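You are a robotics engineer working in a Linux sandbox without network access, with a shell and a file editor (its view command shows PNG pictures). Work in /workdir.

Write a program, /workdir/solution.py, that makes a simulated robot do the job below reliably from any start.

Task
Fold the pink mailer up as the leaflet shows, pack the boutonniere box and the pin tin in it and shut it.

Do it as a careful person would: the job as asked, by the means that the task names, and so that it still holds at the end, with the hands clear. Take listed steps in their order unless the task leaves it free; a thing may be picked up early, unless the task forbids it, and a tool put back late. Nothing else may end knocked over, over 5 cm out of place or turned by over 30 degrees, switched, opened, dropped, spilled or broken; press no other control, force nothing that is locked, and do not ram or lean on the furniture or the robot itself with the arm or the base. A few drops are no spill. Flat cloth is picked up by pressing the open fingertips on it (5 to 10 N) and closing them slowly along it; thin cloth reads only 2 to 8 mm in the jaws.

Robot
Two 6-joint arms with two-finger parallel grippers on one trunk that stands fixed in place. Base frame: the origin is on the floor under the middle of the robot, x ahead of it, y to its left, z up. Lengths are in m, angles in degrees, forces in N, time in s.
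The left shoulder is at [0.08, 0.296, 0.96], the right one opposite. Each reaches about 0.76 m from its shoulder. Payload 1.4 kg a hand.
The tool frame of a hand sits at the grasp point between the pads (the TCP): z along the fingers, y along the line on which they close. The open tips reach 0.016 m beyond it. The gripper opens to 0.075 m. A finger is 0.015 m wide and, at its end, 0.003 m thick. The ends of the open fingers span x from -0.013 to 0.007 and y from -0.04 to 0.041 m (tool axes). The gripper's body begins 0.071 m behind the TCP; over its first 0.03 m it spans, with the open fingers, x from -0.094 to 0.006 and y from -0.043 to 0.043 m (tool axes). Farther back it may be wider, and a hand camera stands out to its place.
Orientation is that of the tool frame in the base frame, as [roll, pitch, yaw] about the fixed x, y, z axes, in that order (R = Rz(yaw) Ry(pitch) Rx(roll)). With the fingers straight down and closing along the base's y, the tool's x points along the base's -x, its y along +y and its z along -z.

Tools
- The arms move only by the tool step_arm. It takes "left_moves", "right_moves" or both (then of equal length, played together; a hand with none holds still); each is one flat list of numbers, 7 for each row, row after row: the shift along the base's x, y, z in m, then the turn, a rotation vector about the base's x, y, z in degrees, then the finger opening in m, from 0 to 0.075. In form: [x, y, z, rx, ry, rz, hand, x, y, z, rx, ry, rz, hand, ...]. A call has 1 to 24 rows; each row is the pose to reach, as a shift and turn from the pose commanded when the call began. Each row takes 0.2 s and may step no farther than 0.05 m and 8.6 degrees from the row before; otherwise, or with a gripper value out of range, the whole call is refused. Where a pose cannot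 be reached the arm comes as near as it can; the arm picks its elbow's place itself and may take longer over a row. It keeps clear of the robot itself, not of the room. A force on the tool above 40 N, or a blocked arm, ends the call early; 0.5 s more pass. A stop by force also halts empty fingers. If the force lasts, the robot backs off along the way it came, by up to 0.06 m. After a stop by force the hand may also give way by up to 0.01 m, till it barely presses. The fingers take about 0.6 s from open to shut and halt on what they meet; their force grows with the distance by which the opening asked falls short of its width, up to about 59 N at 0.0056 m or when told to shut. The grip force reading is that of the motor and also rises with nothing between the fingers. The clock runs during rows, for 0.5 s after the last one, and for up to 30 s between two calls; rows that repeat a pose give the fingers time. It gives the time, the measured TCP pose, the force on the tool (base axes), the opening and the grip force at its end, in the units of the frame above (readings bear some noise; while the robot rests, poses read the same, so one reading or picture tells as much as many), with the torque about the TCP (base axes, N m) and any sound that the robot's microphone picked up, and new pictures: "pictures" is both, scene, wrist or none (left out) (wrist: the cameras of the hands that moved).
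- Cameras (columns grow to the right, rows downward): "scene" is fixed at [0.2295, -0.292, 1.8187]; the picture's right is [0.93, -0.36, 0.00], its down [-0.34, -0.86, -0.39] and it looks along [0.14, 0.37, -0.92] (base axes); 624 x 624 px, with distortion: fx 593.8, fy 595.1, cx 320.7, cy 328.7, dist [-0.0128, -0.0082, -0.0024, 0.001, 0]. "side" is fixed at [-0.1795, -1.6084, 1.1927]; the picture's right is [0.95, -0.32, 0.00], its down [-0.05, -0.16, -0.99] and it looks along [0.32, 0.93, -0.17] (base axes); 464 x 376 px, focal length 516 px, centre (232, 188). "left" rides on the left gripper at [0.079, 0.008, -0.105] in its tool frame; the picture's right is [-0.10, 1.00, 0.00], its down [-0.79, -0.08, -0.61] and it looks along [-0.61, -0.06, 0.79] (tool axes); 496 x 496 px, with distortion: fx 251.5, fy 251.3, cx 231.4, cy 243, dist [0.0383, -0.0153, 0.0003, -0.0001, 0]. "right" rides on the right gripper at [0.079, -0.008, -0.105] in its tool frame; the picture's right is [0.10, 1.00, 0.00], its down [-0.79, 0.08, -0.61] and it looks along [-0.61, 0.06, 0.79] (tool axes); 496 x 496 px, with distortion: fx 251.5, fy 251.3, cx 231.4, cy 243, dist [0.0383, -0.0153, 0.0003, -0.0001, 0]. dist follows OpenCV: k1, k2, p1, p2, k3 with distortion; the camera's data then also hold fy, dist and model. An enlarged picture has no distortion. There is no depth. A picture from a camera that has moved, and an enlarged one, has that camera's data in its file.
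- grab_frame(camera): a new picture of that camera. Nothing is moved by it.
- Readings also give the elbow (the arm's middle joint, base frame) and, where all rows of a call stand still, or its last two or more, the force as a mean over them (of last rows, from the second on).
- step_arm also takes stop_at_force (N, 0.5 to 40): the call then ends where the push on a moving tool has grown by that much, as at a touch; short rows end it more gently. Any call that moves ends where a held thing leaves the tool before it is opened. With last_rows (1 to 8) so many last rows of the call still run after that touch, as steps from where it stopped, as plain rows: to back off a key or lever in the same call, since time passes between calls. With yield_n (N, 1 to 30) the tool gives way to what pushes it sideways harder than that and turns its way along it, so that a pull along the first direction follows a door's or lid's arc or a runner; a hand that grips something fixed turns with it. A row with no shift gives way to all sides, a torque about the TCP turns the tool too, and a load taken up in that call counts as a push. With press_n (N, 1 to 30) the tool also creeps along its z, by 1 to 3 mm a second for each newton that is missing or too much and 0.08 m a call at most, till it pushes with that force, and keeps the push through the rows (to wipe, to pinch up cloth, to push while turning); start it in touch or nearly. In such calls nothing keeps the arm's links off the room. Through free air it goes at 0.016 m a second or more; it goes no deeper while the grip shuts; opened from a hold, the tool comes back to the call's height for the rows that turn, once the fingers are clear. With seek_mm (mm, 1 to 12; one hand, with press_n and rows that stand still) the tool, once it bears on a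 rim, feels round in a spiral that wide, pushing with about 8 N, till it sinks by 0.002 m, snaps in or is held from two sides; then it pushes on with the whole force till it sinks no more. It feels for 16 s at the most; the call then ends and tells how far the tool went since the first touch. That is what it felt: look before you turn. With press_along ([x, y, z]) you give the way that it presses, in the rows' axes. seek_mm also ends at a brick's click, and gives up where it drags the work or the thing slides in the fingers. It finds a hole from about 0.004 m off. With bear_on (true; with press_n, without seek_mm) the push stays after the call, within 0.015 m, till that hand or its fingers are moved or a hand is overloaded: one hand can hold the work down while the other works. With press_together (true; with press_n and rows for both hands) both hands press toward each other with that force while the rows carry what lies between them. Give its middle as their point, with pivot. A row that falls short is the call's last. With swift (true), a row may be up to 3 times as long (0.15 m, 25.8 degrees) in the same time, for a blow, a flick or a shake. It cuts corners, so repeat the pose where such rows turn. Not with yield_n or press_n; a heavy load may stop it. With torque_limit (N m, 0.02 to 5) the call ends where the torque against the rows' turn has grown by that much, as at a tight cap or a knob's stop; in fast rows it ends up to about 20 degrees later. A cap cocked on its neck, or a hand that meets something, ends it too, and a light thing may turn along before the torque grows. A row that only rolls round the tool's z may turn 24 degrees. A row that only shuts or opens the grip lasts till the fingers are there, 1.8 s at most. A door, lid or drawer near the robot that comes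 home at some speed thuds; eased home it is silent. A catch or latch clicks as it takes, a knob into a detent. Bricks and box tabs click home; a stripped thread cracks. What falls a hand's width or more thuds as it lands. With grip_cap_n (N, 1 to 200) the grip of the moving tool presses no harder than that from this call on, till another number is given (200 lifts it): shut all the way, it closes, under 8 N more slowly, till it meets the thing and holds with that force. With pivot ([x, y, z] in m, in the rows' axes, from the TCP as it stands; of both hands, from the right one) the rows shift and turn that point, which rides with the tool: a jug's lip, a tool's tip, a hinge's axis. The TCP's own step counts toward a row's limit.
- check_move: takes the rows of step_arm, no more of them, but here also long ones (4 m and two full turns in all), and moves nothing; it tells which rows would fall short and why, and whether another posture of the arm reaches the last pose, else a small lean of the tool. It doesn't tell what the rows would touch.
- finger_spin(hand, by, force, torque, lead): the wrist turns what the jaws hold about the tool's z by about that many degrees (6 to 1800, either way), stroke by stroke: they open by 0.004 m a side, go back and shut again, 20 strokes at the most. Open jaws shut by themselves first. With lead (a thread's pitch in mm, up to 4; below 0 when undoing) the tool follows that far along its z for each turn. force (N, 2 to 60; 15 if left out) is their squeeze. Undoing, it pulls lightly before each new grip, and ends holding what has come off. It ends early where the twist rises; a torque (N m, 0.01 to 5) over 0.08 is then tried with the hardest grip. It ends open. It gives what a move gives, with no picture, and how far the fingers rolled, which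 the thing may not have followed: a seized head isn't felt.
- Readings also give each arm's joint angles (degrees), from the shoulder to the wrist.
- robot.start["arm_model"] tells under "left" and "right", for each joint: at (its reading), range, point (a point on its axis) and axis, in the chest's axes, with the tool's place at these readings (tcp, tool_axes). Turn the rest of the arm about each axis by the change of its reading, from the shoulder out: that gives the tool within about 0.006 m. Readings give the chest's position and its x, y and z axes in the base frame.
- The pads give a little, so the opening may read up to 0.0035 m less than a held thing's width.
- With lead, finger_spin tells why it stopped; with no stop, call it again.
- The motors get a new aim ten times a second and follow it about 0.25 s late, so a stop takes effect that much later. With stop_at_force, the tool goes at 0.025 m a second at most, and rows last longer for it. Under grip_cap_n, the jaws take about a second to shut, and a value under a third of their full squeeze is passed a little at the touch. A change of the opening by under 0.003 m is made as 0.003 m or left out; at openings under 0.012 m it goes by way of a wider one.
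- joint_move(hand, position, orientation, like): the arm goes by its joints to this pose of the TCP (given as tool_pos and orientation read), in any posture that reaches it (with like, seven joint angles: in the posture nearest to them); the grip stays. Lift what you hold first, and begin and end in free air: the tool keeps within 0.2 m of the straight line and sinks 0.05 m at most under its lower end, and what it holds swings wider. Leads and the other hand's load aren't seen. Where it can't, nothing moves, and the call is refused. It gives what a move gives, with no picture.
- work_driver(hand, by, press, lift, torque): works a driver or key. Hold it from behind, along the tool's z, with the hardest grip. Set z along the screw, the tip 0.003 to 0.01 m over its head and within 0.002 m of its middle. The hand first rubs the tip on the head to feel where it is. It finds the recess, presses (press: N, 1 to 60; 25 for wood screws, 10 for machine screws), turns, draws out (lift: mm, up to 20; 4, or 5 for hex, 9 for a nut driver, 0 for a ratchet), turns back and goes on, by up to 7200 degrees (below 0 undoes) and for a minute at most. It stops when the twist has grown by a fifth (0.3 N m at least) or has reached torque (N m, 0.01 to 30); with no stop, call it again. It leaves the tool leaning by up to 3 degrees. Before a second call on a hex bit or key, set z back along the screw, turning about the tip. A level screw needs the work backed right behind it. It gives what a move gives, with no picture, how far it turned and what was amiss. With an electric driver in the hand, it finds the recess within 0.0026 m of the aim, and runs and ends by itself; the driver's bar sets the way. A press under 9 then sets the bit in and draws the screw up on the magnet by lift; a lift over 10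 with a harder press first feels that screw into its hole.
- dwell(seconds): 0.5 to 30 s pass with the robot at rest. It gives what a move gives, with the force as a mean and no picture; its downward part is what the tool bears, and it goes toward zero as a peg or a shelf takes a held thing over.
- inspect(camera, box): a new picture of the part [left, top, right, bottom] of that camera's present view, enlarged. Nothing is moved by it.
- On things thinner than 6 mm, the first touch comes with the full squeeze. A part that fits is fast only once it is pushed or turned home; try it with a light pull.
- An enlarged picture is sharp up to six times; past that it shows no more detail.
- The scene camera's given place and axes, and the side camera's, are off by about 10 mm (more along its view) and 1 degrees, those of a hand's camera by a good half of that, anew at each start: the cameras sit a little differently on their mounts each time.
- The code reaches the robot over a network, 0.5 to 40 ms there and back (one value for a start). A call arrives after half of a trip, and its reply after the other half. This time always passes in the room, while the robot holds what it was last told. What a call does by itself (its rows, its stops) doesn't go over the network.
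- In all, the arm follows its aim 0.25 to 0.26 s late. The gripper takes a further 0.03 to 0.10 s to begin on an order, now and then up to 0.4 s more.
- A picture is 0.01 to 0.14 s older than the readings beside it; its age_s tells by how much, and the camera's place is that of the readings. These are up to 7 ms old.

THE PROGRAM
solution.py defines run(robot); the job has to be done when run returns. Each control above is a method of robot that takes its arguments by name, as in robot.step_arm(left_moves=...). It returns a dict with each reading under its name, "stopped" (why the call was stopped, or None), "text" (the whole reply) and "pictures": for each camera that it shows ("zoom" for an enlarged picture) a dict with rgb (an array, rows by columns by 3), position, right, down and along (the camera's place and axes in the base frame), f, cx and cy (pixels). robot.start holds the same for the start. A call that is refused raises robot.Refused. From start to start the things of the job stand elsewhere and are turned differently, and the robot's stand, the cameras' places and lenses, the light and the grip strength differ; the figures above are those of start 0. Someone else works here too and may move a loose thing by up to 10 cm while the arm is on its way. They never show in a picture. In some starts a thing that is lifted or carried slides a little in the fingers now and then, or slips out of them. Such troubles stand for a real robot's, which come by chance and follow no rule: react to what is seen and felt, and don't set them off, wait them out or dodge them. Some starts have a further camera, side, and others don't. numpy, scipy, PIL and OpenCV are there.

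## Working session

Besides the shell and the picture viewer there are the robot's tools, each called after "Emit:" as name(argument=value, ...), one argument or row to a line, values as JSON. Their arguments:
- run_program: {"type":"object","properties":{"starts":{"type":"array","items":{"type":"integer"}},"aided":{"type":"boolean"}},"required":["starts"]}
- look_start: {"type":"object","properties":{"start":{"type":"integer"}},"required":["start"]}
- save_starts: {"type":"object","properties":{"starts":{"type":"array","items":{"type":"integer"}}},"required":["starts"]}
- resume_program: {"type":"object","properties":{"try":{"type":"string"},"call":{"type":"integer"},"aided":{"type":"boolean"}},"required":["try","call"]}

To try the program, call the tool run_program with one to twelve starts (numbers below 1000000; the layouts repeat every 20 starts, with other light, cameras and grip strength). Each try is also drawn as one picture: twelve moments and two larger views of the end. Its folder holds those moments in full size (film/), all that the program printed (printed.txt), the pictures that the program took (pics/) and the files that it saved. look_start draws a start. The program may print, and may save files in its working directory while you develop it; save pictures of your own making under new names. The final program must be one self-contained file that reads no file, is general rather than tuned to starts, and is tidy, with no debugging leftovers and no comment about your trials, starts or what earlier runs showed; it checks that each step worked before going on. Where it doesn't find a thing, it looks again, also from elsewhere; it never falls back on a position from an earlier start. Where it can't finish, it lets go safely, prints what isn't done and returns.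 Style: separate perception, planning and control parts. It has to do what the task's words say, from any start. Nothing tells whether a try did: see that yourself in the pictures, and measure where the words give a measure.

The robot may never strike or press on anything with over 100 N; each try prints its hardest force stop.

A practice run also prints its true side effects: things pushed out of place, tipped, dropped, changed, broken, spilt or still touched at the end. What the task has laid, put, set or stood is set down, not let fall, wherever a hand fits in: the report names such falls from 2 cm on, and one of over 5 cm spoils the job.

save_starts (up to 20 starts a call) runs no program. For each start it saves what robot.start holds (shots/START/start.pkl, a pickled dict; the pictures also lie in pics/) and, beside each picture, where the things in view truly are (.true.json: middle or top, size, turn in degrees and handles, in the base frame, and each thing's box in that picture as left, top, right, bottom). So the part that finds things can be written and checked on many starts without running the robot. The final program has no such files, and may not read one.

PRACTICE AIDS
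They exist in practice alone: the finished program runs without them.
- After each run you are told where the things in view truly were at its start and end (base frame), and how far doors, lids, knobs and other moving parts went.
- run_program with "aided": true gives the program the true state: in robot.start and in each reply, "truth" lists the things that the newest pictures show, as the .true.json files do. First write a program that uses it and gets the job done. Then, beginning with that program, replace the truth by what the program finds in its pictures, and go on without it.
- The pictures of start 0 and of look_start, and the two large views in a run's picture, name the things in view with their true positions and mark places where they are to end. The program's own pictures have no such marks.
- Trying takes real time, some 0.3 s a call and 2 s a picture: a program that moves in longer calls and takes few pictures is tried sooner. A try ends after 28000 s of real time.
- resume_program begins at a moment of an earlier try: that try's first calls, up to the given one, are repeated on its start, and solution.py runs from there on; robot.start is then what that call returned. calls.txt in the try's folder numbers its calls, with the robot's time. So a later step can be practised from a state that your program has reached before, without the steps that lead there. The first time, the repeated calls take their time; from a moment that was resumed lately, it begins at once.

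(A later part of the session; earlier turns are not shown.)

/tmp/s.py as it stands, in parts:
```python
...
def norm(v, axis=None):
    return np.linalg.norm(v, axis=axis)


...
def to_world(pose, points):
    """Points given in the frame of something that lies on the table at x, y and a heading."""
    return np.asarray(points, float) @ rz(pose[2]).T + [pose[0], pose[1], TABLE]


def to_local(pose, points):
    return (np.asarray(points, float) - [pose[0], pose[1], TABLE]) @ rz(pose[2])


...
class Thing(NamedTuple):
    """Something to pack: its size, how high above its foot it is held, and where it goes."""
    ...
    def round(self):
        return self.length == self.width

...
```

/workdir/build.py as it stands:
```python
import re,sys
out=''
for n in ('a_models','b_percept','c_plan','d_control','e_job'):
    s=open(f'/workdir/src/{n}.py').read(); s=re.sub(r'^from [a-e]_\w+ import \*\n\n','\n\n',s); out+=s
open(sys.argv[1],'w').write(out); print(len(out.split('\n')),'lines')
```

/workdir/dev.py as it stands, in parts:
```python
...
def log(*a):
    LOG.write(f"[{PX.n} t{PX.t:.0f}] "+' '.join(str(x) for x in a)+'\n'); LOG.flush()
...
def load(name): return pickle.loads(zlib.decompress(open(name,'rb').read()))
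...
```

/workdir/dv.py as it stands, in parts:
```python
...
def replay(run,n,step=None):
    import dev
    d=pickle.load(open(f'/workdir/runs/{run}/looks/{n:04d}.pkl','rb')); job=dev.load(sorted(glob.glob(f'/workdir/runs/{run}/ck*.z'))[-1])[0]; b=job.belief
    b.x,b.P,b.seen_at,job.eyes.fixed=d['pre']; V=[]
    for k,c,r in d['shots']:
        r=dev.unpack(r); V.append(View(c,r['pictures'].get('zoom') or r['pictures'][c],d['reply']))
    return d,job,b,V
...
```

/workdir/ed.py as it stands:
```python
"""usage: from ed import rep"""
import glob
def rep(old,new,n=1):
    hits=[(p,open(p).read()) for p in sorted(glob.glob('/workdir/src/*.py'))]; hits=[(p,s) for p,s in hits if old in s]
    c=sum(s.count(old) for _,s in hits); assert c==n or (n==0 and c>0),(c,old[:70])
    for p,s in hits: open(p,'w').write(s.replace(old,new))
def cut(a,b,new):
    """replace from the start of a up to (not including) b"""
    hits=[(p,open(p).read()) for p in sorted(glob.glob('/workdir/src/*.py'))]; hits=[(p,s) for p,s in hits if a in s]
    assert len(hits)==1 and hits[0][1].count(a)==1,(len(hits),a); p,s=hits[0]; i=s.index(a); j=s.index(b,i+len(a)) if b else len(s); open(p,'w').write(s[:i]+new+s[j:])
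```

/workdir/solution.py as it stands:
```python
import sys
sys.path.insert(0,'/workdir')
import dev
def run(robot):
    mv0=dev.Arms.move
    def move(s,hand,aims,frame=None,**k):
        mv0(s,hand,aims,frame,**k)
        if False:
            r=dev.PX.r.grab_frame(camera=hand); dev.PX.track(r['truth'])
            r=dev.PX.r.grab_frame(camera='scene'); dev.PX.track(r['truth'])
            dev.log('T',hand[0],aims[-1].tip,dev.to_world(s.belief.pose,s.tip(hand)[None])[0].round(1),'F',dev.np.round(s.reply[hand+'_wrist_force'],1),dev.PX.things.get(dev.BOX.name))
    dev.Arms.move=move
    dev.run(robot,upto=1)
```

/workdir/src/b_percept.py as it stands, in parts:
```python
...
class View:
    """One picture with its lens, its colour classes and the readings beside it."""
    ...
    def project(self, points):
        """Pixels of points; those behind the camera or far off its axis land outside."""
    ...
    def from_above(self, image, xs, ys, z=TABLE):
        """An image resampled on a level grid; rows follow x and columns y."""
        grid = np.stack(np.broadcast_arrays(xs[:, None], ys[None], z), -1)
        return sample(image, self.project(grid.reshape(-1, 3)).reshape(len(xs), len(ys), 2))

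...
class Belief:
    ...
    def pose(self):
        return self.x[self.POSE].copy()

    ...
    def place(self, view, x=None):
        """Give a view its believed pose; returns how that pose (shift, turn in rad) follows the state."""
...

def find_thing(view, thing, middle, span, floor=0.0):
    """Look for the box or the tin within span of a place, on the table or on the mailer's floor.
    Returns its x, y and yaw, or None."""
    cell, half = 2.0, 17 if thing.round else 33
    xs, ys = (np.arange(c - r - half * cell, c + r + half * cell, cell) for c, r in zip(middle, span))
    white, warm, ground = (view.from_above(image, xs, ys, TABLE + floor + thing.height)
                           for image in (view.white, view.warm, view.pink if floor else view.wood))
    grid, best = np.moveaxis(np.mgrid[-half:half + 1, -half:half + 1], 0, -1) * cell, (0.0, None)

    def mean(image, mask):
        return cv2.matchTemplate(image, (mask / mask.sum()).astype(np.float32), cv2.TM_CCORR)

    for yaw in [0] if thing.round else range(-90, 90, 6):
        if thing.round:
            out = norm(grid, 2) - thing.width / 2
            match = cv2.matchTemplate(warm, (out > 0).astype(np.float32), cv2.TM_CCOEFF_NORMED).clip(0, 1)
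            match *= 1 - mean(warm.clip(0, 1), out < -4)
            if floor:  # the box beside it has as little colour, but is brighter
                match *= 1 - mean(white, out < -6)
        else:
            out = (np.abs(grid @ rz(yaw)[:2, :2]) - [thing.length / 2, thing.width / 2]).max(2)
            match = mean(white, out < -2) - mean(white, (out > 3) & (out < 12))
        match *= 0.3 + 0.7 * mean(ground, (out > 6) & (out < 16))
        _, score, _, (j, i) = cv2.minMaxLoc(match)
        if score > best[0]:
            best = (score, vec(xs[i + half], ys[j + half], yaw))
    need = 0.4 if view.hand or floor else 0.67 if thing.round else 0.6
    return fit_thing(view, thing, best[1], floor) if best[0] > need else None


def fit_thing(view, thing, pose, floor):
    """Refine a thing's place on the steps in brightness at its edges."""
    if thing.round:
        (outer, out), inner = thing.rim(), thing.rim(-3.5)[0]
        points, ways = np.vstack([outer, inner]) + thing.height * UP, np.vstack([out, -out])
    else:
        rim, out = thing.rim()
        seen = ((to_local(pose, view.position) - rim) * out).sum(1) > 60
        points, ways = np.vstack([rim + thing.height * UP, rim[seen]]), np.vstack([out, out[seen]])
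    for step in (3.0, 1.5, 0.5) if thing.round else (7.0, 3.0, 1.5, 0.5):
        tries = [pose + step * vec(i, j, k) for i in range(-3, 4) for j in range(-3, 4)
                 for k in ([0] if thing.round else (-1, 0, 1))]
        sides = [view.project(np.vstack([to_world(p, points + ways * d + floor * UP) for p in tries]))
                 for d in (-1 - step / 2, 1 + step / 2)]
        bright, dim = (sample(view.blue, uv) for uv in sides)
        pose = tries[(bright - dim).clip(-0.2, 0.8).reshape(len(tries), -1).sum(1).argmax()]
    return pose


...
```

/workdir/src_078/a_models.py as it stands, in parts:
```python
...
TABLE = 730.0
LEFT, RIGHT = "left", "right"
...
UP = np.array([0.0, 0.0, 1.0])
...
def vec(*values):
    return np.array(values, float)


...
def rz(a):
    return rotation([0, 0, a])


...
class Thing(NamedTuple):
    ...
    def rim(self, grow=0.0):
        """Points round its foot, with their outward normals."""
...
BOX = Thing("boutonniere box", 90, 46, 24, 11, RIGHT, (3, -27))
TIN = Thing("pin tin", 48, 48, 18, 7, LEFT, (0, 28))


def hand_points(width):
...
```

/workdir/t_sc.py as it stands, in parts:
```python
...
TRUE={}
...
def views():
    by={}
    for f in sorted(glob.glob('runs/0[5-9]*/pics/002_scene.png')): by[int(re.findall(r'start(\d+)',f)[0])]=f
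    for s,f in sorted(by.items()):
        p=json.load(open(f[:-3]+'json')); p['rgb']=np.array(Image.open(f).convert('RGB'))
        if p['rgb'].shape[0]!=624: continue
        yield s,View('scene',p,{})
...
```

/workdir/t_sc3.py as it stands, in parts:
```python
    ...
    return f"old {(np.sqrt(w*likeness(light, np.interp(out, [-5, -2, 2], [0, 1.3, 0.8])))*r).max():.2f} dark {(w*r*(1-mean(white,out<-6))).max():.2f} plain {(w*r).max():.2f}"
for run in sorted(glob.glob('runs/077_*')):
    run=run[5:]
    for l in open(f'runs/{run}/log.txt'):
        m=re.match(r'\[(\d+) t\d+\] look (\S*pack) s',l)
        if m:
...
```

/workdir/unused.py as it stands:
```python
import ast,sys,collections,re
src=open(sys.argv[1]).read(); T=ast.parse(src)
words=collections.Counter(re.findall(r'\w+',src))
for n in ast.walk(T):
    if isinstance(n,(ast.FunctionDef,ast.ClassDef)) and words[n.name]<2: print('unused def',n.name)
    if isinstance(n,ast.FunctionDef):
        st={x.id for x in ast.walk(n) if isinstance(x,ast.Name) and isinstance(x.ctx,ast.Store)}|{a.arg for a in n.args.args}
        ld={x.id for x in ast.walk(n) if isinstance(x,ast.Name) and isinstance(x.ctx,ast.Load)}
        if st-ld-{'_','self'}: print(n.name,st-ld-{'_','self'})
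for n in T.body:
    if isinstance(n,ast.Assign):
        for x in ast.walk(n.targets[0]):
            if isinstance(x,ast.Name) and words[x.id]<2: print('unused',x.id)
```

View /workdir/v/a.png

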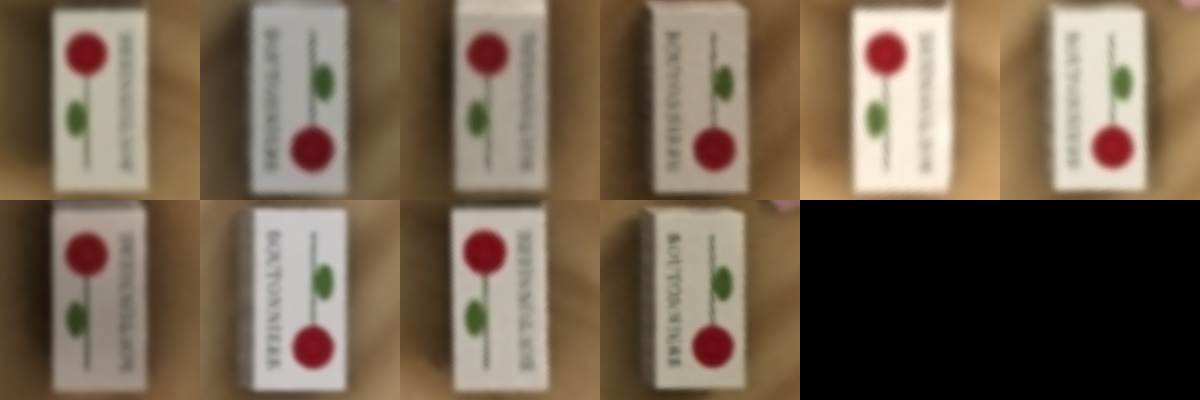

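```bash
cd /workdir; python3 - <<'E'
from ed import *
cut("def find_thing(view","def fit_thing(",'''def find_thing(view, thing, middle, span, floor=0.0):
    """Look for the box or the tin within span of a place, on the table or on the mailer's floor.
    Returns its x, y and yaw, or None."""
    cell, half = 2.0, 17 if thing.round else 33
    xs, ys = (np.arange(c - r - half * cell, c + r + half * cell, cell) for c, r in zip(middle, span))
    white, warm, pink, wood = (view.from_above(image, xs, ys, TABLE + floor + thing.height)
                               for image in (view.white, view.warm, view.pink, view.wood))
    grid = np.moveaxis(np.mgrid[-half:half + 1, -half:half + 1], 0, -1) * cell
    radius = norm(grid, 2)

    def mean(image, mask):
        return cv2.matchTemplate(image, (mask / mask.sum()).astype(np.float32), cv2.TM_CCORR)

    def amid(out):
        return 0.3 + 0.7 * mean(pink if floor else wood, (out > 6) & (out < 16))

    def tin():
        """A grey disc. The box has as little colour, but is brighter."""
        out = radius - thing.width / 2
        disc = cv2.matchTemplate(warm, (out > 0).astype(np.float32), cv2.TM_CCOEFF_NORMED).clip(0, 1)
        dark = 1 - mean(white, out < -6) if floor else 1
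        yield disc * (1 - mean(warm.clip(0, 1), out < -4)) * dark * amid(out), 0

    def box():
        """A white oblong with a red rose on it."""
        rose = np.pad(mean(pink, radius < 7) * mean(white, (radius > 13) & (radius < 16)), half)
        rose = cv2.dilate(rose, np.ones((3, 3), np.uint8))
        for yaw in range(-90, 90, 6):
            local = grid @ rz(yaw)[:2, :2]
            out = (np.abs(local) - [thing.length / 2, thing.width / 2]).max(2)
            oblong = mean(white, out < -2) - mean(white, (out > 3) & (out < 12))
            roses = np.minimum(norm(local - BOX_ROSE, 2), norm(local + BOX_ROSE, 2)) < 2.5
            yield oblong * amid(out) + 1.8 * oblong.clip(0, 0.5) * mean(rose, roses), yaw

    match, yaw = max((tin if thing.round else box)(), key=lambda pair: pair[0].max())
    _, score, _, (j, i) = cv2.minMaxLoc(match)
    need = 0.4 if view.hand or floor else 0.67 if thing.round else 0.55
    return fit_thing(view, thing, vec(xs[i + half], ys[j + half], yaw), floor) if score > need else None


''')
rep('''TIN = Thing("pin tin", 48, 48, 18, 7, LEFT, (0, 28))
''','''TIN = Thing("pin tin", 48, 48, 18, 7, LEFT, (0, 28))
BOX_ROSE = vec(23.5, 6.7)
''')
E
cat > t_dot2.py <<'E'
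from t_sc import *
import b_percept as B, dev
mm0=cv2.minMaxLoc; last={}
class C:
    def __getattr__(s,k): return getattr(cv2,k)
    def minMaxLoc(s,m): last['m']=m; return mm0(m)
B.cv2=C()
def sc(v,thing,mid,span,floor=0):
    p=B.find_thing(v,thing,mid,span,floor); return p,last['m'].max()
def blank(v,p):
    v=copy(v); uv=v.project(np.vstack([to_world(p,BOX.rim(14)[0]+z*UP) for z in (0,24)]))
    for k,val in (('white',0),('pink',0),('wood',1)):
        a=getattr(v,k).copy(); cv2.fillConvexPoly(a,cv2.convexHull(uv.astype(np.int32)),val); setattr(v,k,a)
    return v
if __name__=='__main__':
    out=[]
    for s,v in views():
        p,a=sc(v,BOX,(450,60),(320,480)); q,b=sc(blank(v,p),BOX,(450,60),(320,480)); t,c=sc(v,TIN,(450,60),(320,480))
        out.append(f'{s}:{a:.2f}/{b:.2f}/{norm(p[:2]-TRUE[s%20,BOX.name]):.0f}|{norm(t[:2]-TRUE[s%20,TIN.name]):.0f}')
    print(' '.join(out))
    rep={'right_orientation':[0,0,0],'right_joint angles':[0]*7,'right_tool_pos':[0,0,0],'right_width':.075}
    for n,c in (('085_scene',0),('095_scene',0),('090_right',(640,-250)),('098_right',(640,-250)),('104_right',(640,-250)),('023_right',(555,-200))):
        f=f'runs/081_start999/pics/{n}'; p=json.load(open(f+'.json')); p['rgb']=np.array(Image.open(f+'.png').convert('RGB')); v=View(n[4:],p,rep)
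        print(n,*(sc(v,BOX,c,(50,50)) if c else sc(v,BOX,(450,60),(320,480))))
E
time python3 t_dot2.py
```

```text
0:1.30/0.59/30|31 1:1.22/0.56/12|19 2:1.18/0.57/36|26 3:1.25/0.58/9|7 4:1.29/0.58/11|8 5:1.20/0.58/20|12 6:1.29/0.50/10|16 7:1.27/0.56/4|11 8:1.27/0.52/8|14 9:1.29/0.58/22|34 10:1.19/0.59/31|25 11:1.11/0.57/11|9 12:1.27/0.55/3|5 13:1.19/0.59/18|19 14:1.29/0.18/29|34 15:1.28/0.62/20|29 16:1.28/0.58/39|32 17:1.24/0.55/8|6 18:1.24/0.57/2|7 19:1.28/0.57/18|19 20:1.28/0.56/17|13 21:1.25/0.60/14|33 22:1.28/0.59/21|33 23:1.26/0.58/27|37 24:1.26/0.57/19|31 25:1.30/0.57/17|27 26:1.27/0.61/17|18 27:1.25/0.55/26|14 28:1.28/0.51/3|6 29:1.27/0.54/7|18 30:1.23/0.57/9|16 31:1.23/0.60/31|35 32:1.26/0.34/17|13 33:1.13/0.56/14|22 34:1.30/0.60/9|12 35:1.29/0.61/15|15 36:1.21/0.59/16|10 37:1.29/0.60/17|33 38:1.22/0.51/17|11 39:1.28/0.56/23|25 40:1.27/0.59/31|46 41:1.24/0.57/14|13 42:1.25/0.59/2|8 43:1.29/0.58/7|11 44:1.30/0.57/10|19 45:1.28/0.52/11|8 47:1.27/0.54/20|12 48:1.25/0.59/17|7 52:1.24/0.21/14|14 57:1.29/0.61/26|22 58:1.23/0.56/34|34 59:1.24/0.57/11|9 981:1.28/0.52/9|6 999:1.27/0.57/10|12
085_scene [ 645. -253.   -1.] 0.90482223
095_scene [ 645.  -253.5   -1. ] 0.95012426
090_right [ 604.5 -253.    -2.5] 0.77857536
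098_right [ 607.  -261.5   -4. ] 1.0559454
104_right [ 604.  -254.5   -2. ] 0.8039577
023_right [ 535.5 -177.   -62. ] 1.1629139
real	0m48.030s
user	1m6.065s
sys	0m1.400s
```

```bash
cd /workdir; python3 - <<'E'
from ed import *
rep('''    need = 0.4 if view.hand or floor else 0.67 if thing.round else 0.55
''','''    need = 0.4 if view.hand or floor else 0.67
''')
E
cat > t_dot3.py <<'E'
from t_dot2 import *
for run in sorted(glob.glob('runs/077_*'))[:12:2]:
    run=run[5:]; row=run
    for l in open(f'runs/{run}/log.txt'):
        m=re.match(r'\[(\d+) t\d+\] look (\S*pack) s',l)
        if m:
            d,job,b,V=replay(run,int(m[1])); b.x=d['post'][0]; v=V[0]; b.place(v)
            for th in (BOX,TIN):
                p,a=sc(v,th,b.pose[:2],(40,60),CARD); row+=f" {th.name[:3]} {a:.2f}"+(str(to_local(b.pose,p)[:2].round()) if p is not None else '')
            row+=' |'
    print(row)
E
python3 t_dot3.py; python3 build.py solution.py; python3 unused.py solution.py; awk 'length>120' solution.py | wc -l; grep -n "light" solution.py | head
```

```text
077_start20 bou 0.04 pin 0.01 | bou 1.16[  3. -25.] pin 0.09 | bou 1.11[  3. -25.] pin 0.09 | bou 1.12[  4. -30.] pin 0.70[-2. 28.] |
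077_start22 bou 0.05 pin 0.01 | bou 1.09[  2. -26.] pin 0.10 | bou 1.08[  2. -26.] pin 0.10 | bou 1.06[  4. -30.] pin 0.85[-0. 27.] |
077_start27 bou 0.05 pin 0.01 | bou 1.17[ -3. -27.] pin 0.07 | bou 1.15[ -3. -27.] pin 0.07 | bou 1.13[ -0. -30.] pin 0.68[ 0. 28.] |
077_start32
077_start34 bou 0.04 pin 0.00 | bou 1.05[  3. -27.] pin 0.10 | bou 0.90[  3. -27.] pin 0.15 | bou 1.02[  4. -30.] pin 0.90[ 2. 28.] |
077_start37 bou 0.05 pin 0.01 | bou 1.12[  3. -25.] pin 0.12 | bou 1.09[  3. -25.] pin 0.13 | bou 1.09[  3. -30.] pin 0.57[ 2. 28.] |
2600 lines
0
337:        self.light = total / (np.median(total[known]) if known.any() else total.mean())
339:        self.robot = plain * np.clip((0.72 - self.light) / 0.1, 0, 1) if self.hand else plain
508:    patch = cv2.resize(view.light[v - radius:v + 2 * radius, u - radius:u + radius], None,
```

```bash
cd /workdir; rm -rf src_082; cp -r src src_082; cp solution.py sol_082.py
```

```text
(no output)
```

Emit:
run_program(
  starts=[46,49,50,51,53,54,55,56,60,61,65,79],
)

```text
start 46: the program ran to its end; ended at 1582 s after 1110 calls; force stops 0; side effects: none; picture: runs/082_start46/film.png
truly, at the start (base frame, m): pink mailer middle [0.438, 0.139, 0.731], turned -57.0 degrees; boutonniere box middle [0.515, -0.135, 0.742], turned -9.0 degrees; pink mailer inside top [0.441, 0.141, 0.733], turned -57.0 degrees; pin tin middle [0.477, 0.454, 0.739], turned 141.0 degrees; short cream rose middle [0.296, 0.483, 0.808], turned -90.0 degrees; short red rose middle [0.296, 0.559, 0.808], turned -90.0 degrees; short cream rose middle [0.386, 0.483, 0.808], turned -90.0 degrees; short red rose middle [0.386, 0.559, 0.808], turned -90.0 degrees; rose rack middle [0.34, 0.522, 0.755], turned -90.0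 degrees; tube cap middle [0.34, 0.682, 0.736], turned -90.0 degrees; pink mailer left inner wall middle [0.332, 0.299, 0.731], turned to 0.0 degrees (shut 90.0, open 0.0); tube cap middle [0.34, 0.742, 0.736], turned -90.0 degrees; pink mailer left wall top middle [0.352, 0.27, 0.731], turned to 0.0 degrees (shut 90.0, open 0.0); pink mailer left outer wall middle [0.371, 0.24, 0.731], turned to -0.0 degrees (shut 90.0, open 0.0); pink mailer left back ear middle [0.451, 0.279, 0.731], turned to 0.0 degrees (shut 90.0, open 0.0); pink mailer left front ear middle [0.304, 0.183, 0.731], turned to -0.0 degrees (shut 90.0, open 0.0)
truly, at the end (base frame, m): pink mailer middle [0.403, -0.023, 0.731], turned -91.0 degrees; boutonniere box middle [0.404, -0.052, 0.745], turned 1.0 degrees; pink mailer inside top [0.407, -0.023, 0.733], turned -91.0 degrees; pin tin middle [0.404, 0.005, 0.742], turned 91.0 degrees; pink mailer right wall top middle [0.402, -0.108, 0.797], turned to 81.1 degrees (shut 90.0, open 0.0); pink mailer left wall top middle [0.404, 0.063, 0.797], turned to 80.6 degrees (shut 90.0, open 0.0); pink mailer right outer wall middle [0.402, -0.111, 0.764], turned to 89.6 degrees (shut 90.0, open 0.0); pink mailer right front ear middle [0.37, -0.107, 0.763], turned to 89.8 degrees (shut 90.0, open 0.0); pink mailer right lid wing middle [0.403, -0.099, 0.771], turned to 90.7 degrees (shut 90.0, open 0.0); pink mailer right inner wall middle [0.402, -0.104, 0.766], turned to 98.1 degrees (shut 90.0, open 0.0); pink mailer left outer wall middle [0.404, 0.066, 0.764], turned to 89.6 degrees (shut 90.0, open 0.0); pink mailer right back ear middle [0.433, -0.108, 0.762], turned to 89.8 degrees (shut 90.0, open 0.0); pink mailer left front ear middle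 [0.372, 0.063, 0.763], turned to 89.5 degrees (shut 90.0, open 0.0); pink mailer left inner wall middle [0.404, 0.059, 0.766], turned to 98.7 degrees (shut 90.0, open 0.0); pink mailer left lid wing middle [0.405, 0.053, 0.771], turned to 92.2 degrees (shut 90.0, open 0.0); pink mailer left back ear middle [0.435, 0.062, 0.762], turned to 89.5 degrees (shut 90.0, open 0.0)
truly, parts that move: pink mailer left inner wall turns from 90 (shut) to 0 (open) degrees: 0 at the start, 0 to 110.4 on the way, 98.7 at the end; pink mailer left wall top turns from 90 (shut) to 0 (open) degrees: 0 at the start, -1.5 to 98.2 on the way, 80.6 at the end; pink mailer left outer wall turns from 90 (shut) to 0 (open) degrees: -0 at the start, -0.2 to 90.5 on the way, 89.6 at the end; pink mailer left back ear turns from 90 (shut) to 0 (open) degrees: 0 at the start, -54.8 to 157.3 on the way, 89.5 at the end; pink mailer left front ear turns from 90 (shut) to 0 (open) degrees: -0 at the start, -27.2 to 154.1 on the way, 89.5 at the end; pink mailer front wall turns from 90 (shut) to 0 (open) degrees: 0 at the start, 0 to 146.2 on the way, 89.4 at the end; pink mailer back wall turns from 90 (shut) to 0 (open) degrees: -0 at the start, -0.1 to 145.4 on the way, 91 at the end; pink mailer left lid wing turns from 90 (shut) to 0 (open) degrees: 0 at the start, -33.4 to 154.8 on the way, 92.2 at the end
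The mailer is folded, packed and shut.

start 49: the program ran to its end; ended at 1606 s after 1148 calls; force stops 0; side effects: none; picture: runs/082_start49/film.png
truly, at the start (base frame, m): pink mailer middle [0.3, 0.096, 0.731], turned -94.0 degrees; boutonniere box middle [0.432, -0.177, 0.742], turned -165.0 degrees; pink mailer inside top [0.304, 0.095, 0.733], turned -94.0 degrees; pin tin middle [0.28, 0.375, 0.739], turned -76.0 degrees; short cream rose middle [0.336, 0.483, 0.808], turned -90.0 degrees; short cream rose middle [0.246, 0.483, 0.808], turned -90.0 degrees; short red rose middle [0.336, 0.559, 0.808], turned -90.0 degrees; pink mailer left inner wall middle [0.313, 0.287, 0.731], turned to 0.0 degrees (shut 90.0, open 0.0); short red rose middle [0.246, 0.559, 0.808], turned -90.0 degrees; pink mailer left wall top middle [0.311, 0.252, 0.731], turned to 0.0 degrees (shut 90.0, open 0.0); rose rack middle [0.29, 0.522, 0.755], turned -90.0 degrees; pink mailer left outer wall middle [0.309, 0.216, 0.731], turned to -0.0 degrees (shut 90.0, open 0.0); pink mailer left back ear middle [0.395, 0.199, 0.731], turned to 0.0 degrees (shut 90.0, open 0.0); pink mailer left front ear middle [0.22, 0.211, 0.731], turned to -0.0 degrees (shut 90.0, open 0.0); pink mailer left lid wing middle [0.483, 0.184, 0.731], turned to 0.0 degrees (shut 90.0, open 0.0); pink mailer back wall middle [0.389, 0.09, 0.731], turned to -0.0 degrees (shut 90.0, open 0.0)
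truly, at the end (base frame, m): pink mailer middle [0.4, -0.004, 0.731], turned -89.0 degrees; boutonniere box middle [0.404, -0.035, 0.745], turned -177.0 degrees; pink mailer inside top [0.404, -0.004, 0.733], turned -89.0 degrees; pin tin middle [0.401, 0.024, 0.742], turned -155.0 degrees; pink mailer left wall top middle [0.399, 0.081, 0.797], turned to 80.9 degrees (shut 90.0, open 0.0); pink mailer right wall top middle [0.402, -0.09, 0.797], turned to 80.9 degrees (shut 90.0, open 0.0); pink mailer right outer wall middle [0.402, -0.093, 0.764], turned to 89.7 degrees (shut 90.0, open 0.0); pink mailer left outer wall middle [0.399, 0.084, 0.764], turned to 89.6 degrees (shut 90.0, open 0.0); pink mailer right front ear middle [0.37, -0.09, 0.763], turned to 89.9 degrees (shut 90.0, open 0.0); pink mailer left front ear middle [0.367, 0.08, 0.763], turned to 89.5 degrees (shut 90.0, open 0.0); pink mailer left lid wing middle [0.399, 0.072, 0.772], turned to 92.1 degrees (shut 90.0, open 0.0); pink mailer right lid wing middle [0.403, -0.081, 0.772], turned to 91.9 degrees (shut 90.0, open 0.0); pink mailer left inner wall middle [0.399, 0.077, 0.766], turned to 98.4 degrees (shut 90.0, open 0.0); pink mailer right inner wall middle [0.402, -0.086, 0.766], turned to 98.4 degrees (shut 90.0, open 0.0); pink mailer left back ear middle [0.429, 0.081, 0.762], turned to 89.5 degrees (shut 90.0, open 0.0); pink mailer right back ear middle [0.433, -0.089, 0.762], turned to 89.9 degrees (shut 90.0, open 0.0)
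truly, parts that move: pink mailer left inner wall turns from 90 (shut) to 0 (open) degrees: 0 at the start, 0 to 110.3 on the way, 98.4 at the end; pink mailer left wall top turns from 90 (shut) to 0 (open) degrees: 0 at the start, -1.6 to 99.1 on the way, 80.9 at the end; pink mailer left outer wall turns from 90 (shut) to 0 (open) degrees: -0 at the start, -0.2 to 90.5 on the way, 89.6 at the end; pink mailer left back ear turns from 90 (shut) to 0 (open) degrees: 0 at the start, -54.2 to 157.9 on the way, 89.5 at the end; pink mailer left front ear turns from 90 (shut) to 0 (open) degrees: -0 at the start, -25.7 to 152.5 on the way, 89.5 at the end; pink mailer left lid wing turns from 90 (shut) to 0 (open) degrees: 0 at the start, -33.5 to 154.7 on the way, 92.1 at the end; pink mailer back wall turns from 90 (shut) to 0 (open) degrees: -0 at the start, -0.1 to 145.4 on the way, 91 at the end; pink mailer right inner wall turns from 90 (shut) to 0 (open) degrees: 0 at the start, 0 to 110.3 on the way, 98.4 at the end
The mailer is folded, packed and shut.

start 50: the program ran to its end; ended at 1665 s after 1153 calls; force stops 0; side effects: none; picture: runs/082_start50/film.png
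truly, at the start (base frame, m): pink mailer middle [0.317, 0.058, 0.731], turned -116.0 degrees; boutonniere box middle [0.242, -0.27, 0.742], turned 94.0 degrees; pink mailer inside top [0.321, 0.056, 0.733], turned -116.0 degrees; pin tin middle [0.494, 0.301, 0.739], turned 105.0 degrees; short red rose middle [0.336, 0.459, 0.808], turned -90.0 degrees; short red rose middle [0.246, 0.459, 0.808], turned -90.0 degrees; tube cap middle [0.29, 0.583, 0.736], turned -90.0 degrees; short cream rose middle [0.336, 0.383, 0.808], turned -90.0 degrees; short cream rose middle [0.246, 0.383, 0.808], turned -90.0 degrees; pink mailer right back ear middle [0.349, -0.079, 0.731], turned to 0.0 degrees (shut 90.0, open 0.0); tube cap middle [0.29, 0.643, 0.736], turned -90.0 degrees; pink mailer right outer wall middle [0.265, -0.051, 0.731], turned to -0.0 degrees (shut 90.0, open 0.0); pink mailer right wall top middle [0.249, -0.084, 0.731], turned to 0.0 degrees (shut 90.0, open 0.0); pink mailer right inner wall middle [0.234, -0.115, 0.731], turned to 0.0 degrees (shut 90.0, open 0.0); rose rack middle [0.29, 0.422, 0.755], turned -90.0 degrees; pink mailer right lid wing middle [0.433, -0.11, 0.731], turned to 0.0 degrees (shut 90.0, open 0.0)
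truly, at the end (base frame, m): pink mailer middle [0.385, -0.005, 0.731], turned -87.0 degrees; boutonniere box middle [0.388, -0.037, 0.745], turned -175.0 degrees; pink mailer inside top [0.389, -0.005, 0.733], turned -87.0 degrees; pin tin middle [0.381, 0.022, 0.742], turned 127.0 degrees; short cream rose middle [0.336, 0.383, 0.808], turned -90.0 degrees; pink mailer left wall top middle [0.38, 0.08, 0.797], turned to 76.7 degrees (shut 90.0, open 0.0); pink mailer right wall top middle [0.389, -0.09, 0.797], turned to 80.8 degrees (shut 90.0, open 0.0); short cream rose middle [0.246, 0.383, 0.808], turned -90.0 degrees; pink mailer left outer wall middle [0.38, 0.083, 0.764], turned to 89.7 degrees (shut 90.0, open 0.0); pink mailer right outer wall middle [0.389, -0.094, 0.764], turned to 89.6 degrees (shut 90.0, open 0.0); pink mailer left inner wall middle [0.381, 0.076, 0.766], turned to 102.5 degrees (shut 90.0, open 0.0); pink mailer right front ear middle [0.357, -0.092, 0.763], turned to 89.5 degrees (shut 90.0, open 0.0); pink mailer left lid wing middle [0.382, 0.07, 0.771], turned to 93.3 degrees (shut 90.0, open 0.0); pink mailer right lid wing middle [0.389, -0.082, 0.771], turned to 90.4 degrees (shut 90.0, open 0.0); pink mailer left front ear middle [0.349, 0.078, 0.763], turned to 89.5 degrees (shut 90.0, open 0.0); pink mailer right inner wall middle [0.389, -0.087, 0.766], turned to 98.5 degrees (shut 90.0, open 0.0)
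truly, parts that move: pink mailer right back ear turns from 90 (shut) to 0 (open) degrees: 0 at the start, -44.7 to 154.4 on the way, 89.5 at the end; pink mailer right outer wall turns from 90 (shut) to 0 (open) degrees: -0 at the start, -0.2 to 92.6 on the way, 89.6 at the end; pink mailer right wall top turns from 90 (shut) to 0 (open) degrees: 0 at the start, -0.9 to 93.2 on the way, 80.8 at the end; pink mailer right inner wall turns from 90 (shut) to 0 (open) degrees: 0 at the start, -0.1 to 110.4 on the way, 98.5 at the end; pink mailer right lid wing turns from 90 (shut) to 0 (open) degrees: 0 at the start, -31.3 to 151.9 on the way, 90.4 at the end; pink mailer left wall top turns from 90 (shut) to 0 (open) degrees: 0 at the start, -1.6 to 77.7 on the way, 76.7 at the end; pink mailer left outer wall turns from 90 (shut) to 0 (open) degrees: -0 at the start, -0.1 to 93.1 on the way, 89.7 at the end; pink mailer left inner wall turns from 90 (shut) to 0 (open) degrees: 0 at the start, 0 to 110.4 on the way, 102.5 at the end
The mailer is folded, packed and shut.

start 51: the program ran to its end; ended at 1583 s after 1100 calls; force stops 0; side effects: none; picture: runs/082_start51/film.png
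truly, at the start (base frame, m): pink mailer middle [0.31, 0.022, 0.731], turned -104.0 degrees; boutonniere box middle [0.46, -0.26, 0.742], turned -63.0 degrees; pink mailer inside top [0.314, 0.021, 0.733], turned -104.0 degrees; pin tin middle [0.546, 0.275, 0.739], turned -1.0 degrees; short cream rose middle [0.246, 0.433, 0.808], turned -90.0 degrees; short red rose middle [0.246, 0.509, 0.808], turned -90.0 degrees; short cream rose middle [0.336, 0.433, 0.808], turned -90.0 degrees; short red rose middle [0.336, 0.509, 0.808], turned -90.0 degrees; rose rack middle [0.29, 0.472, 0.755], turned -90.0 degrees; tube cap middle [0.29, 0.633, 0.736], turned -90.0 degrees; tube cap middle [0.29, 0.693, 0.736], turned -90.0 degrees; pink mailer left inner wall middle [0.358, 0.208, 0.731], turned to 0.0 degrees (shut 90.0, open 0.0); pink mailer left wall top middle [0.349, 0.174, 0.731], turned to 0.0 degrees (shut 90.0, open 0.0); hat box middle [0.47, 0.723, 0.779], turned -90.0 degrees; pink mailer left front ear middle [0.252, 0.15, 0.731], turned to -0.0 degrees (shut 90.0, open 0.0); pink mailer right inner wall middle [0.262, -0.164, 0.731], turned to 0.0 degrees (shut 90.0, open 0.0)
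truly, at the end (base frame, m): pink mailer middle [0.411, -0.01, 0.731], turned -88.0 degrees; boutonniere box middle [0.414, -0.04, 0.745], turned 2.0 degrees; pink mailer inside top [0.415, -0.01, 0.733], turned -88.0 degrees; pin tin middle [0.415, 0.019, 0.742], turned -1.0 degrees; pink mailer right wall top middle [0.413, -0.095, 0.797], turned to 80.9 degrees (shut 90.0, open 0.0); pink mailer left wall top middle [0.408, 0.075, 0.797], turned to 80.9 degrees (shut 90.0, open 0.0); pink mailer right outer wall middle [0.413, -0.098, 0.764], turned to 89.6 degrees (shut 90.0, open 0.0); pink mailer right inner wall middle [0.413, -0.091, 0.766], turned to 98.4 degrees (shut 90.0, open 0.0); pink mailer right lid wing middle [0.414, -0.086, 0.77], turned to 92.6 degrees (shut 90.0, open 0.0); pink mailer left outer wall middle [0.408, 0.079, 0.764], turned to 89.6 degrees (shut 90.0, open 0.0); pink mailer right back ear middle [0.444, -0.094, 0.762], turned to 89.5 degrees (shut 90.0, open 0.0); short cream rose middle [0.336, 0.433, 0.808], turned -90.0 degrees; pink mailer left front ear middle [0.377, 0.074, 0.763], turned to 89.5 degrees (shut 90.0, open 0.0); pink mailer left inner wall middle [0.408, 0.072, 0.766], turned to 98.4 degrees (shut 90.0, open 0.0); pink mailer left lid wing middle [0.41, 0.067, 0.77], turned to 90.6 degrees (shut 90.0, open 0.0); pink mailer left back ear middle [0.439, 0.076, 0.762], turned to 89.5 degrees (shut 90.0, open 0.0)
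truly, parts that move: pink mailer left inner wall turns from 90 (shut) to 0 (open) degrees: 0 at the start, 0 to 110.2 on the way, 98.4 at the end; pink mailer left wall top turns from 90 (shut) to 0 (open) degrees: 0 at the start, -1.7 to 98.5 on the way, 80.9 at the end; pink mailer left front ear turns from 90 (shut) to 0 (open) degrees: -0 at the start, -27.7 to 151.9 on the way, 89.5 at the end; pink mailer right inner wall turns from 90 (shut) to 0 (open) degrees: 0 at the start, 0 to 110.3 on the way, 98.4 at the end; pink mailer left outer wall turns from 90 (shut) to 0 (open) degrees: -0 at the start, -0.4 to 90.5 on the way, 89.6 at the end; pink mailer right back ear turns from 90 (shut) to 0 (open) degrees: 0 at the start, -52.4 to 155 on the way, 89.5 at the end; pink mailer right wall top turns from 90 (shut) to 0 (open) degrees: 0 at the start, -1.1 to 99.2 on the way, 80.9 at the end; pink mailer left back ear turns from 90 (shut) to 0 (open) degrees: 0 at the start, -52.4 to 154.9 on the way, 89.5 at the end
The mailer is folded, packed and shut.

start 53: the program ran to its end; ended at 1552 s after 1094 calls; force stops 0; side effects: none; picture: runs/082_start53/film.png
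truly, at the start (base frame, m): pink mailer middle [0.394, -0.077, 0.731], turned -64.0 degrees; boutonniere box middle [0.489, -0.34, 0.742], turned 12.0 degrees; pink mailer inside top [0.397, -0.075, 0.733], turned -64.0 degrees; pin tin middle [0.59, 0.391, 0.739], turned -145.0 degrees; short red rose middle [0.386, 0.459, 0.808], turned -90.0 degrees; short red rose middle [0.296, 0.459, 0.808], turned -90.0 degrees; short cream rose middle [0.386, 0.383, 0.808], turned -90.0 degrees; short cream rose middle [0.296, 0.383, 0.808], turned -90.0 degrees; rose rack middle [0.34, 0.422, 0.755], turned -90.0 degrees; tube cap middle [0.34, 0.582, 0.736], turned -90.0 degrees; tube cap middle [0.34, 0.642, 0.736], turned -90.0 degrees; hat box middle [0.52, 0.672, 0.779], turned -90.0 degrees; pink mailer right front ear middle [0.364, -0.214, 0.731], turned to -0.0 degrees (shut 90.0, open 0.0); pink mailer right inner wall middle [0.479, -0.249, 0.731], turned to 0.0 degrees (shut 90.0, open 0.0); pink mailer right wall top middle [0.463, -0.217, 0.731], turned to 0.0 degrees (shut 90.0, open 0.0); pink mailer right outer wall middle [0.447, -0.185, 0.731], turned to -0.0 degrees (shut 90.0, open 0.0)
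truly, at the end (base frame, m): pink mailer middle [0.399, -0.019, 0.731], turned -90.0 degrees; boutonniere box middle [0.403, -0.049, 0.745], turned 3.0 degrees; pink mailer inside top [0.403, -0.019, 0.733], turned -90.0 degrees; pin tin middle [0.398, 0.01, 0.742], turned 136.0 degrees; short cream rose middle [0.386, 0.383, 0.808], turned -90.0 degrees; pink mailer right wall top middle [0.399, -0.104, 0.797], turned to 81.0 degrees (shut 90.0, open 0.0); pink mailer left wall top middle [0.398, 0.066, 0.797], turned to 80.5 degrees (shut 90.0, open 0.0); short cream rose middle [0.296, 0.383, 0.808], turned -90.0 degrees; pink mailer right outer wall middle [0.399, -0.108, 0.764], turned to 89.7 degrees (shut 90.0, open 0.0); pink mailer left outer wall middle [0.398, 0.069, 0.764], turned to 89.6 degrees (shut 90.0, open 0.0); pink mailer right front ear middle [0.368, -0.104, 0.763], turned to 89.9 degrees (shut 90.0, open 0.0); pink mailer right inner wall middle [0.399, -0.101, 0.766], turned to 98.3 degrees (shut 90.0, open 0.0); pink mailer right lid wing middle [0.4, -0.095, 0.771], turned to 91.9 degrees (shut 90.0, open 0.0); pink mailer left front ear middle [0.366, 0.066, 0.763], turned to 89.5 degrees (shut 90.0, open 0.0); pink mailer left inner wall middle [0.398, 0.062, 0.766], turned to 98.8 degrees (shut 90.0, open 0.0); pink mailer left lid wing middle [0.399, 0.057, 0.771], turned to 92.7 degrees (shut 90.0, open 0.0)
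truly, parts that move: pink mailer right front ear turns from 90 (shut) to 0 (open) degrees: -0 at the start, -47 to 155.5 on the way, 89.9 at the end; pink mailer right inner wall turns from 90 (shut) to 0 (open) degrees: 0 at the start, 0 to 110.5 on the way, 98.3 at the end; pink mailer right wall top turns from 90 (shut) to 0 (open) degrees: 0 at the start, -1.3 to 98.3 on the way, 81 at the end; pink mailer right outer wall turns from 90 (shut) to 0 (open) degrees: -0 at the start, -0.1 to 90.7 on the way, 89.7 at the end; pink mailer front wall turns from 90 (shut) to 0 (open) degrees: 0 at the start, 0 to 145.5 on the way, 89.3 at the end; pink mailer left inner wall turns from 90 (shut) to 0 (open) degrees: 0 at the start, 0 to 110.5 on the way, 98.8 at the end; pink mailer left wall top turns from 90 (shut) to 0 (open) degrees: 0 at the start, -1.2 to 98.9 on the way, 80.5 at the end; pink mailer left back ear turns from 90 (shut) to 0 (open) degrees: 0 at the start, -41.9 to 154.9 on the way, 89.6 at the end
The mailer is folded, packed and shut.

start 54: the program ran to its end; ended at 1467 s after 1007 calls; force stops 0; side effects: none; picture: runs/082_start54/film.png
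truly, at the start (base frame, m): pink mailer middle [0.443, 0.188, 0.731], turned -91.0 degrees; boutonniere box middle [0.59, -0.098, 0.742], turned 175.0 degrees; pink mailer inside top [0.447, 0.188, 0.733], turned -91.0 degrees; pin tin middle [0.621, 0.407, 0.739], turned -133.0 degrees; short red rose middle [0.346, 0.609, 0.808], turned -90.0 degrees; short cream rose middle [0.346, 0.533, 0.808], turned -90.0 degrees; short red rose middle [0.436, 0.609, 0.808], turned -90.0 degrees; short cream rose middle [0.436, 0.533, 0.808], turned -90.0 degrees; rose rack middle [0.39, 0.572, 0.755], turned -90.0 degrees; tube cap middle [0.39, 0.733, 0.736], turned -90.0 degrees; tube cap middle [0.39, 0.793, 0.736], turned -90.0 degrees; pink mailer left inner wall middle [0.445, 0.38, 0.731], turned to 0.0 degrees (shut 90.0, open 0.0); pink mailer left front ear middle [0.357, 0.299, 0.731], turned to -0.0 degrees (shut 90.0, open 0.0); pink mailer left wall top middle [0.445, 0.345, 0.731], turned to 0.0 degrees (shut 90.0, open 0.0); pink mailer left outer wall middle [0.444, 0.309, 0.731], turned to -0.0 degrees (shut 90.0, open 0.0); hat box middle [0.57, 0.823, 0.779], turned -90.0 degrees
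truly, at the end (base frame, m): pink mailer middle [0.403, 0.023, 0.731], turned -88.0 degrees; boutonniere box middle [0.406, -0.007, 0.745], turned -177.0 degrees; pink mailer inside top [0.407, 0.023, 0.733], turned -88.0 degrees; pin tin middle [0.404, 0.052, 0.742], turned -133.0 degrees; pink mailer right wall top middle [0.406, -0.062, 0.797], turned to 80.6 degrees (shut 90.0, open 0.0); pink mailer left wall top middle [0.401, 0.108, 0.797], turned to 80.5 degrees (shut 90.0, open 0.0); pink mailer right outer wall middle [0.406, -0.066, 0.764], turned to 89.7 degrees (shut 90.0, open 0.0); pink mailer right front ear middle [0.374, -0.063, 0.763], turned to 89.8 degrees (shut 90.0, open 0.0); pink mailer left outer wall middle [0.4, 0.111, 0.764], turned to 89.6 degrees (shut 90.0, open 0.0); pink mailer right lid wing middle [0.407, -0.053, 0.771], turned to 91.9 degrees (shut 90.0, open 0.0); pink mailer right inner wall middle [0.406, -0.059, 0.766], turned to 98.6 degrees (shut 90.0, open 0.0); pink mailer left front ear middle [0.369, 0.107, 0.763], turned to 89.5 degrees (shut 90.0, open 0.0); pink mailer left lid wing middle [0.402, 0.099, 0.771], turned to 90.8 degrees (shut 90.0, open 0.0); pink mailer left inner wall middle [0.401, 0.104, 0.766], turned to 98.8 degrees (shut 90.0, open 0.0); pink mailer right back ear middle [0.437, -0.061, 0.762], turned to 90.0 degrees (shut 90.0, open 0.0); pink mailer left back ear middle [0.431, 0.109, 0.762], turned to 89.5 degrees (shut 90.0, open 0.0)
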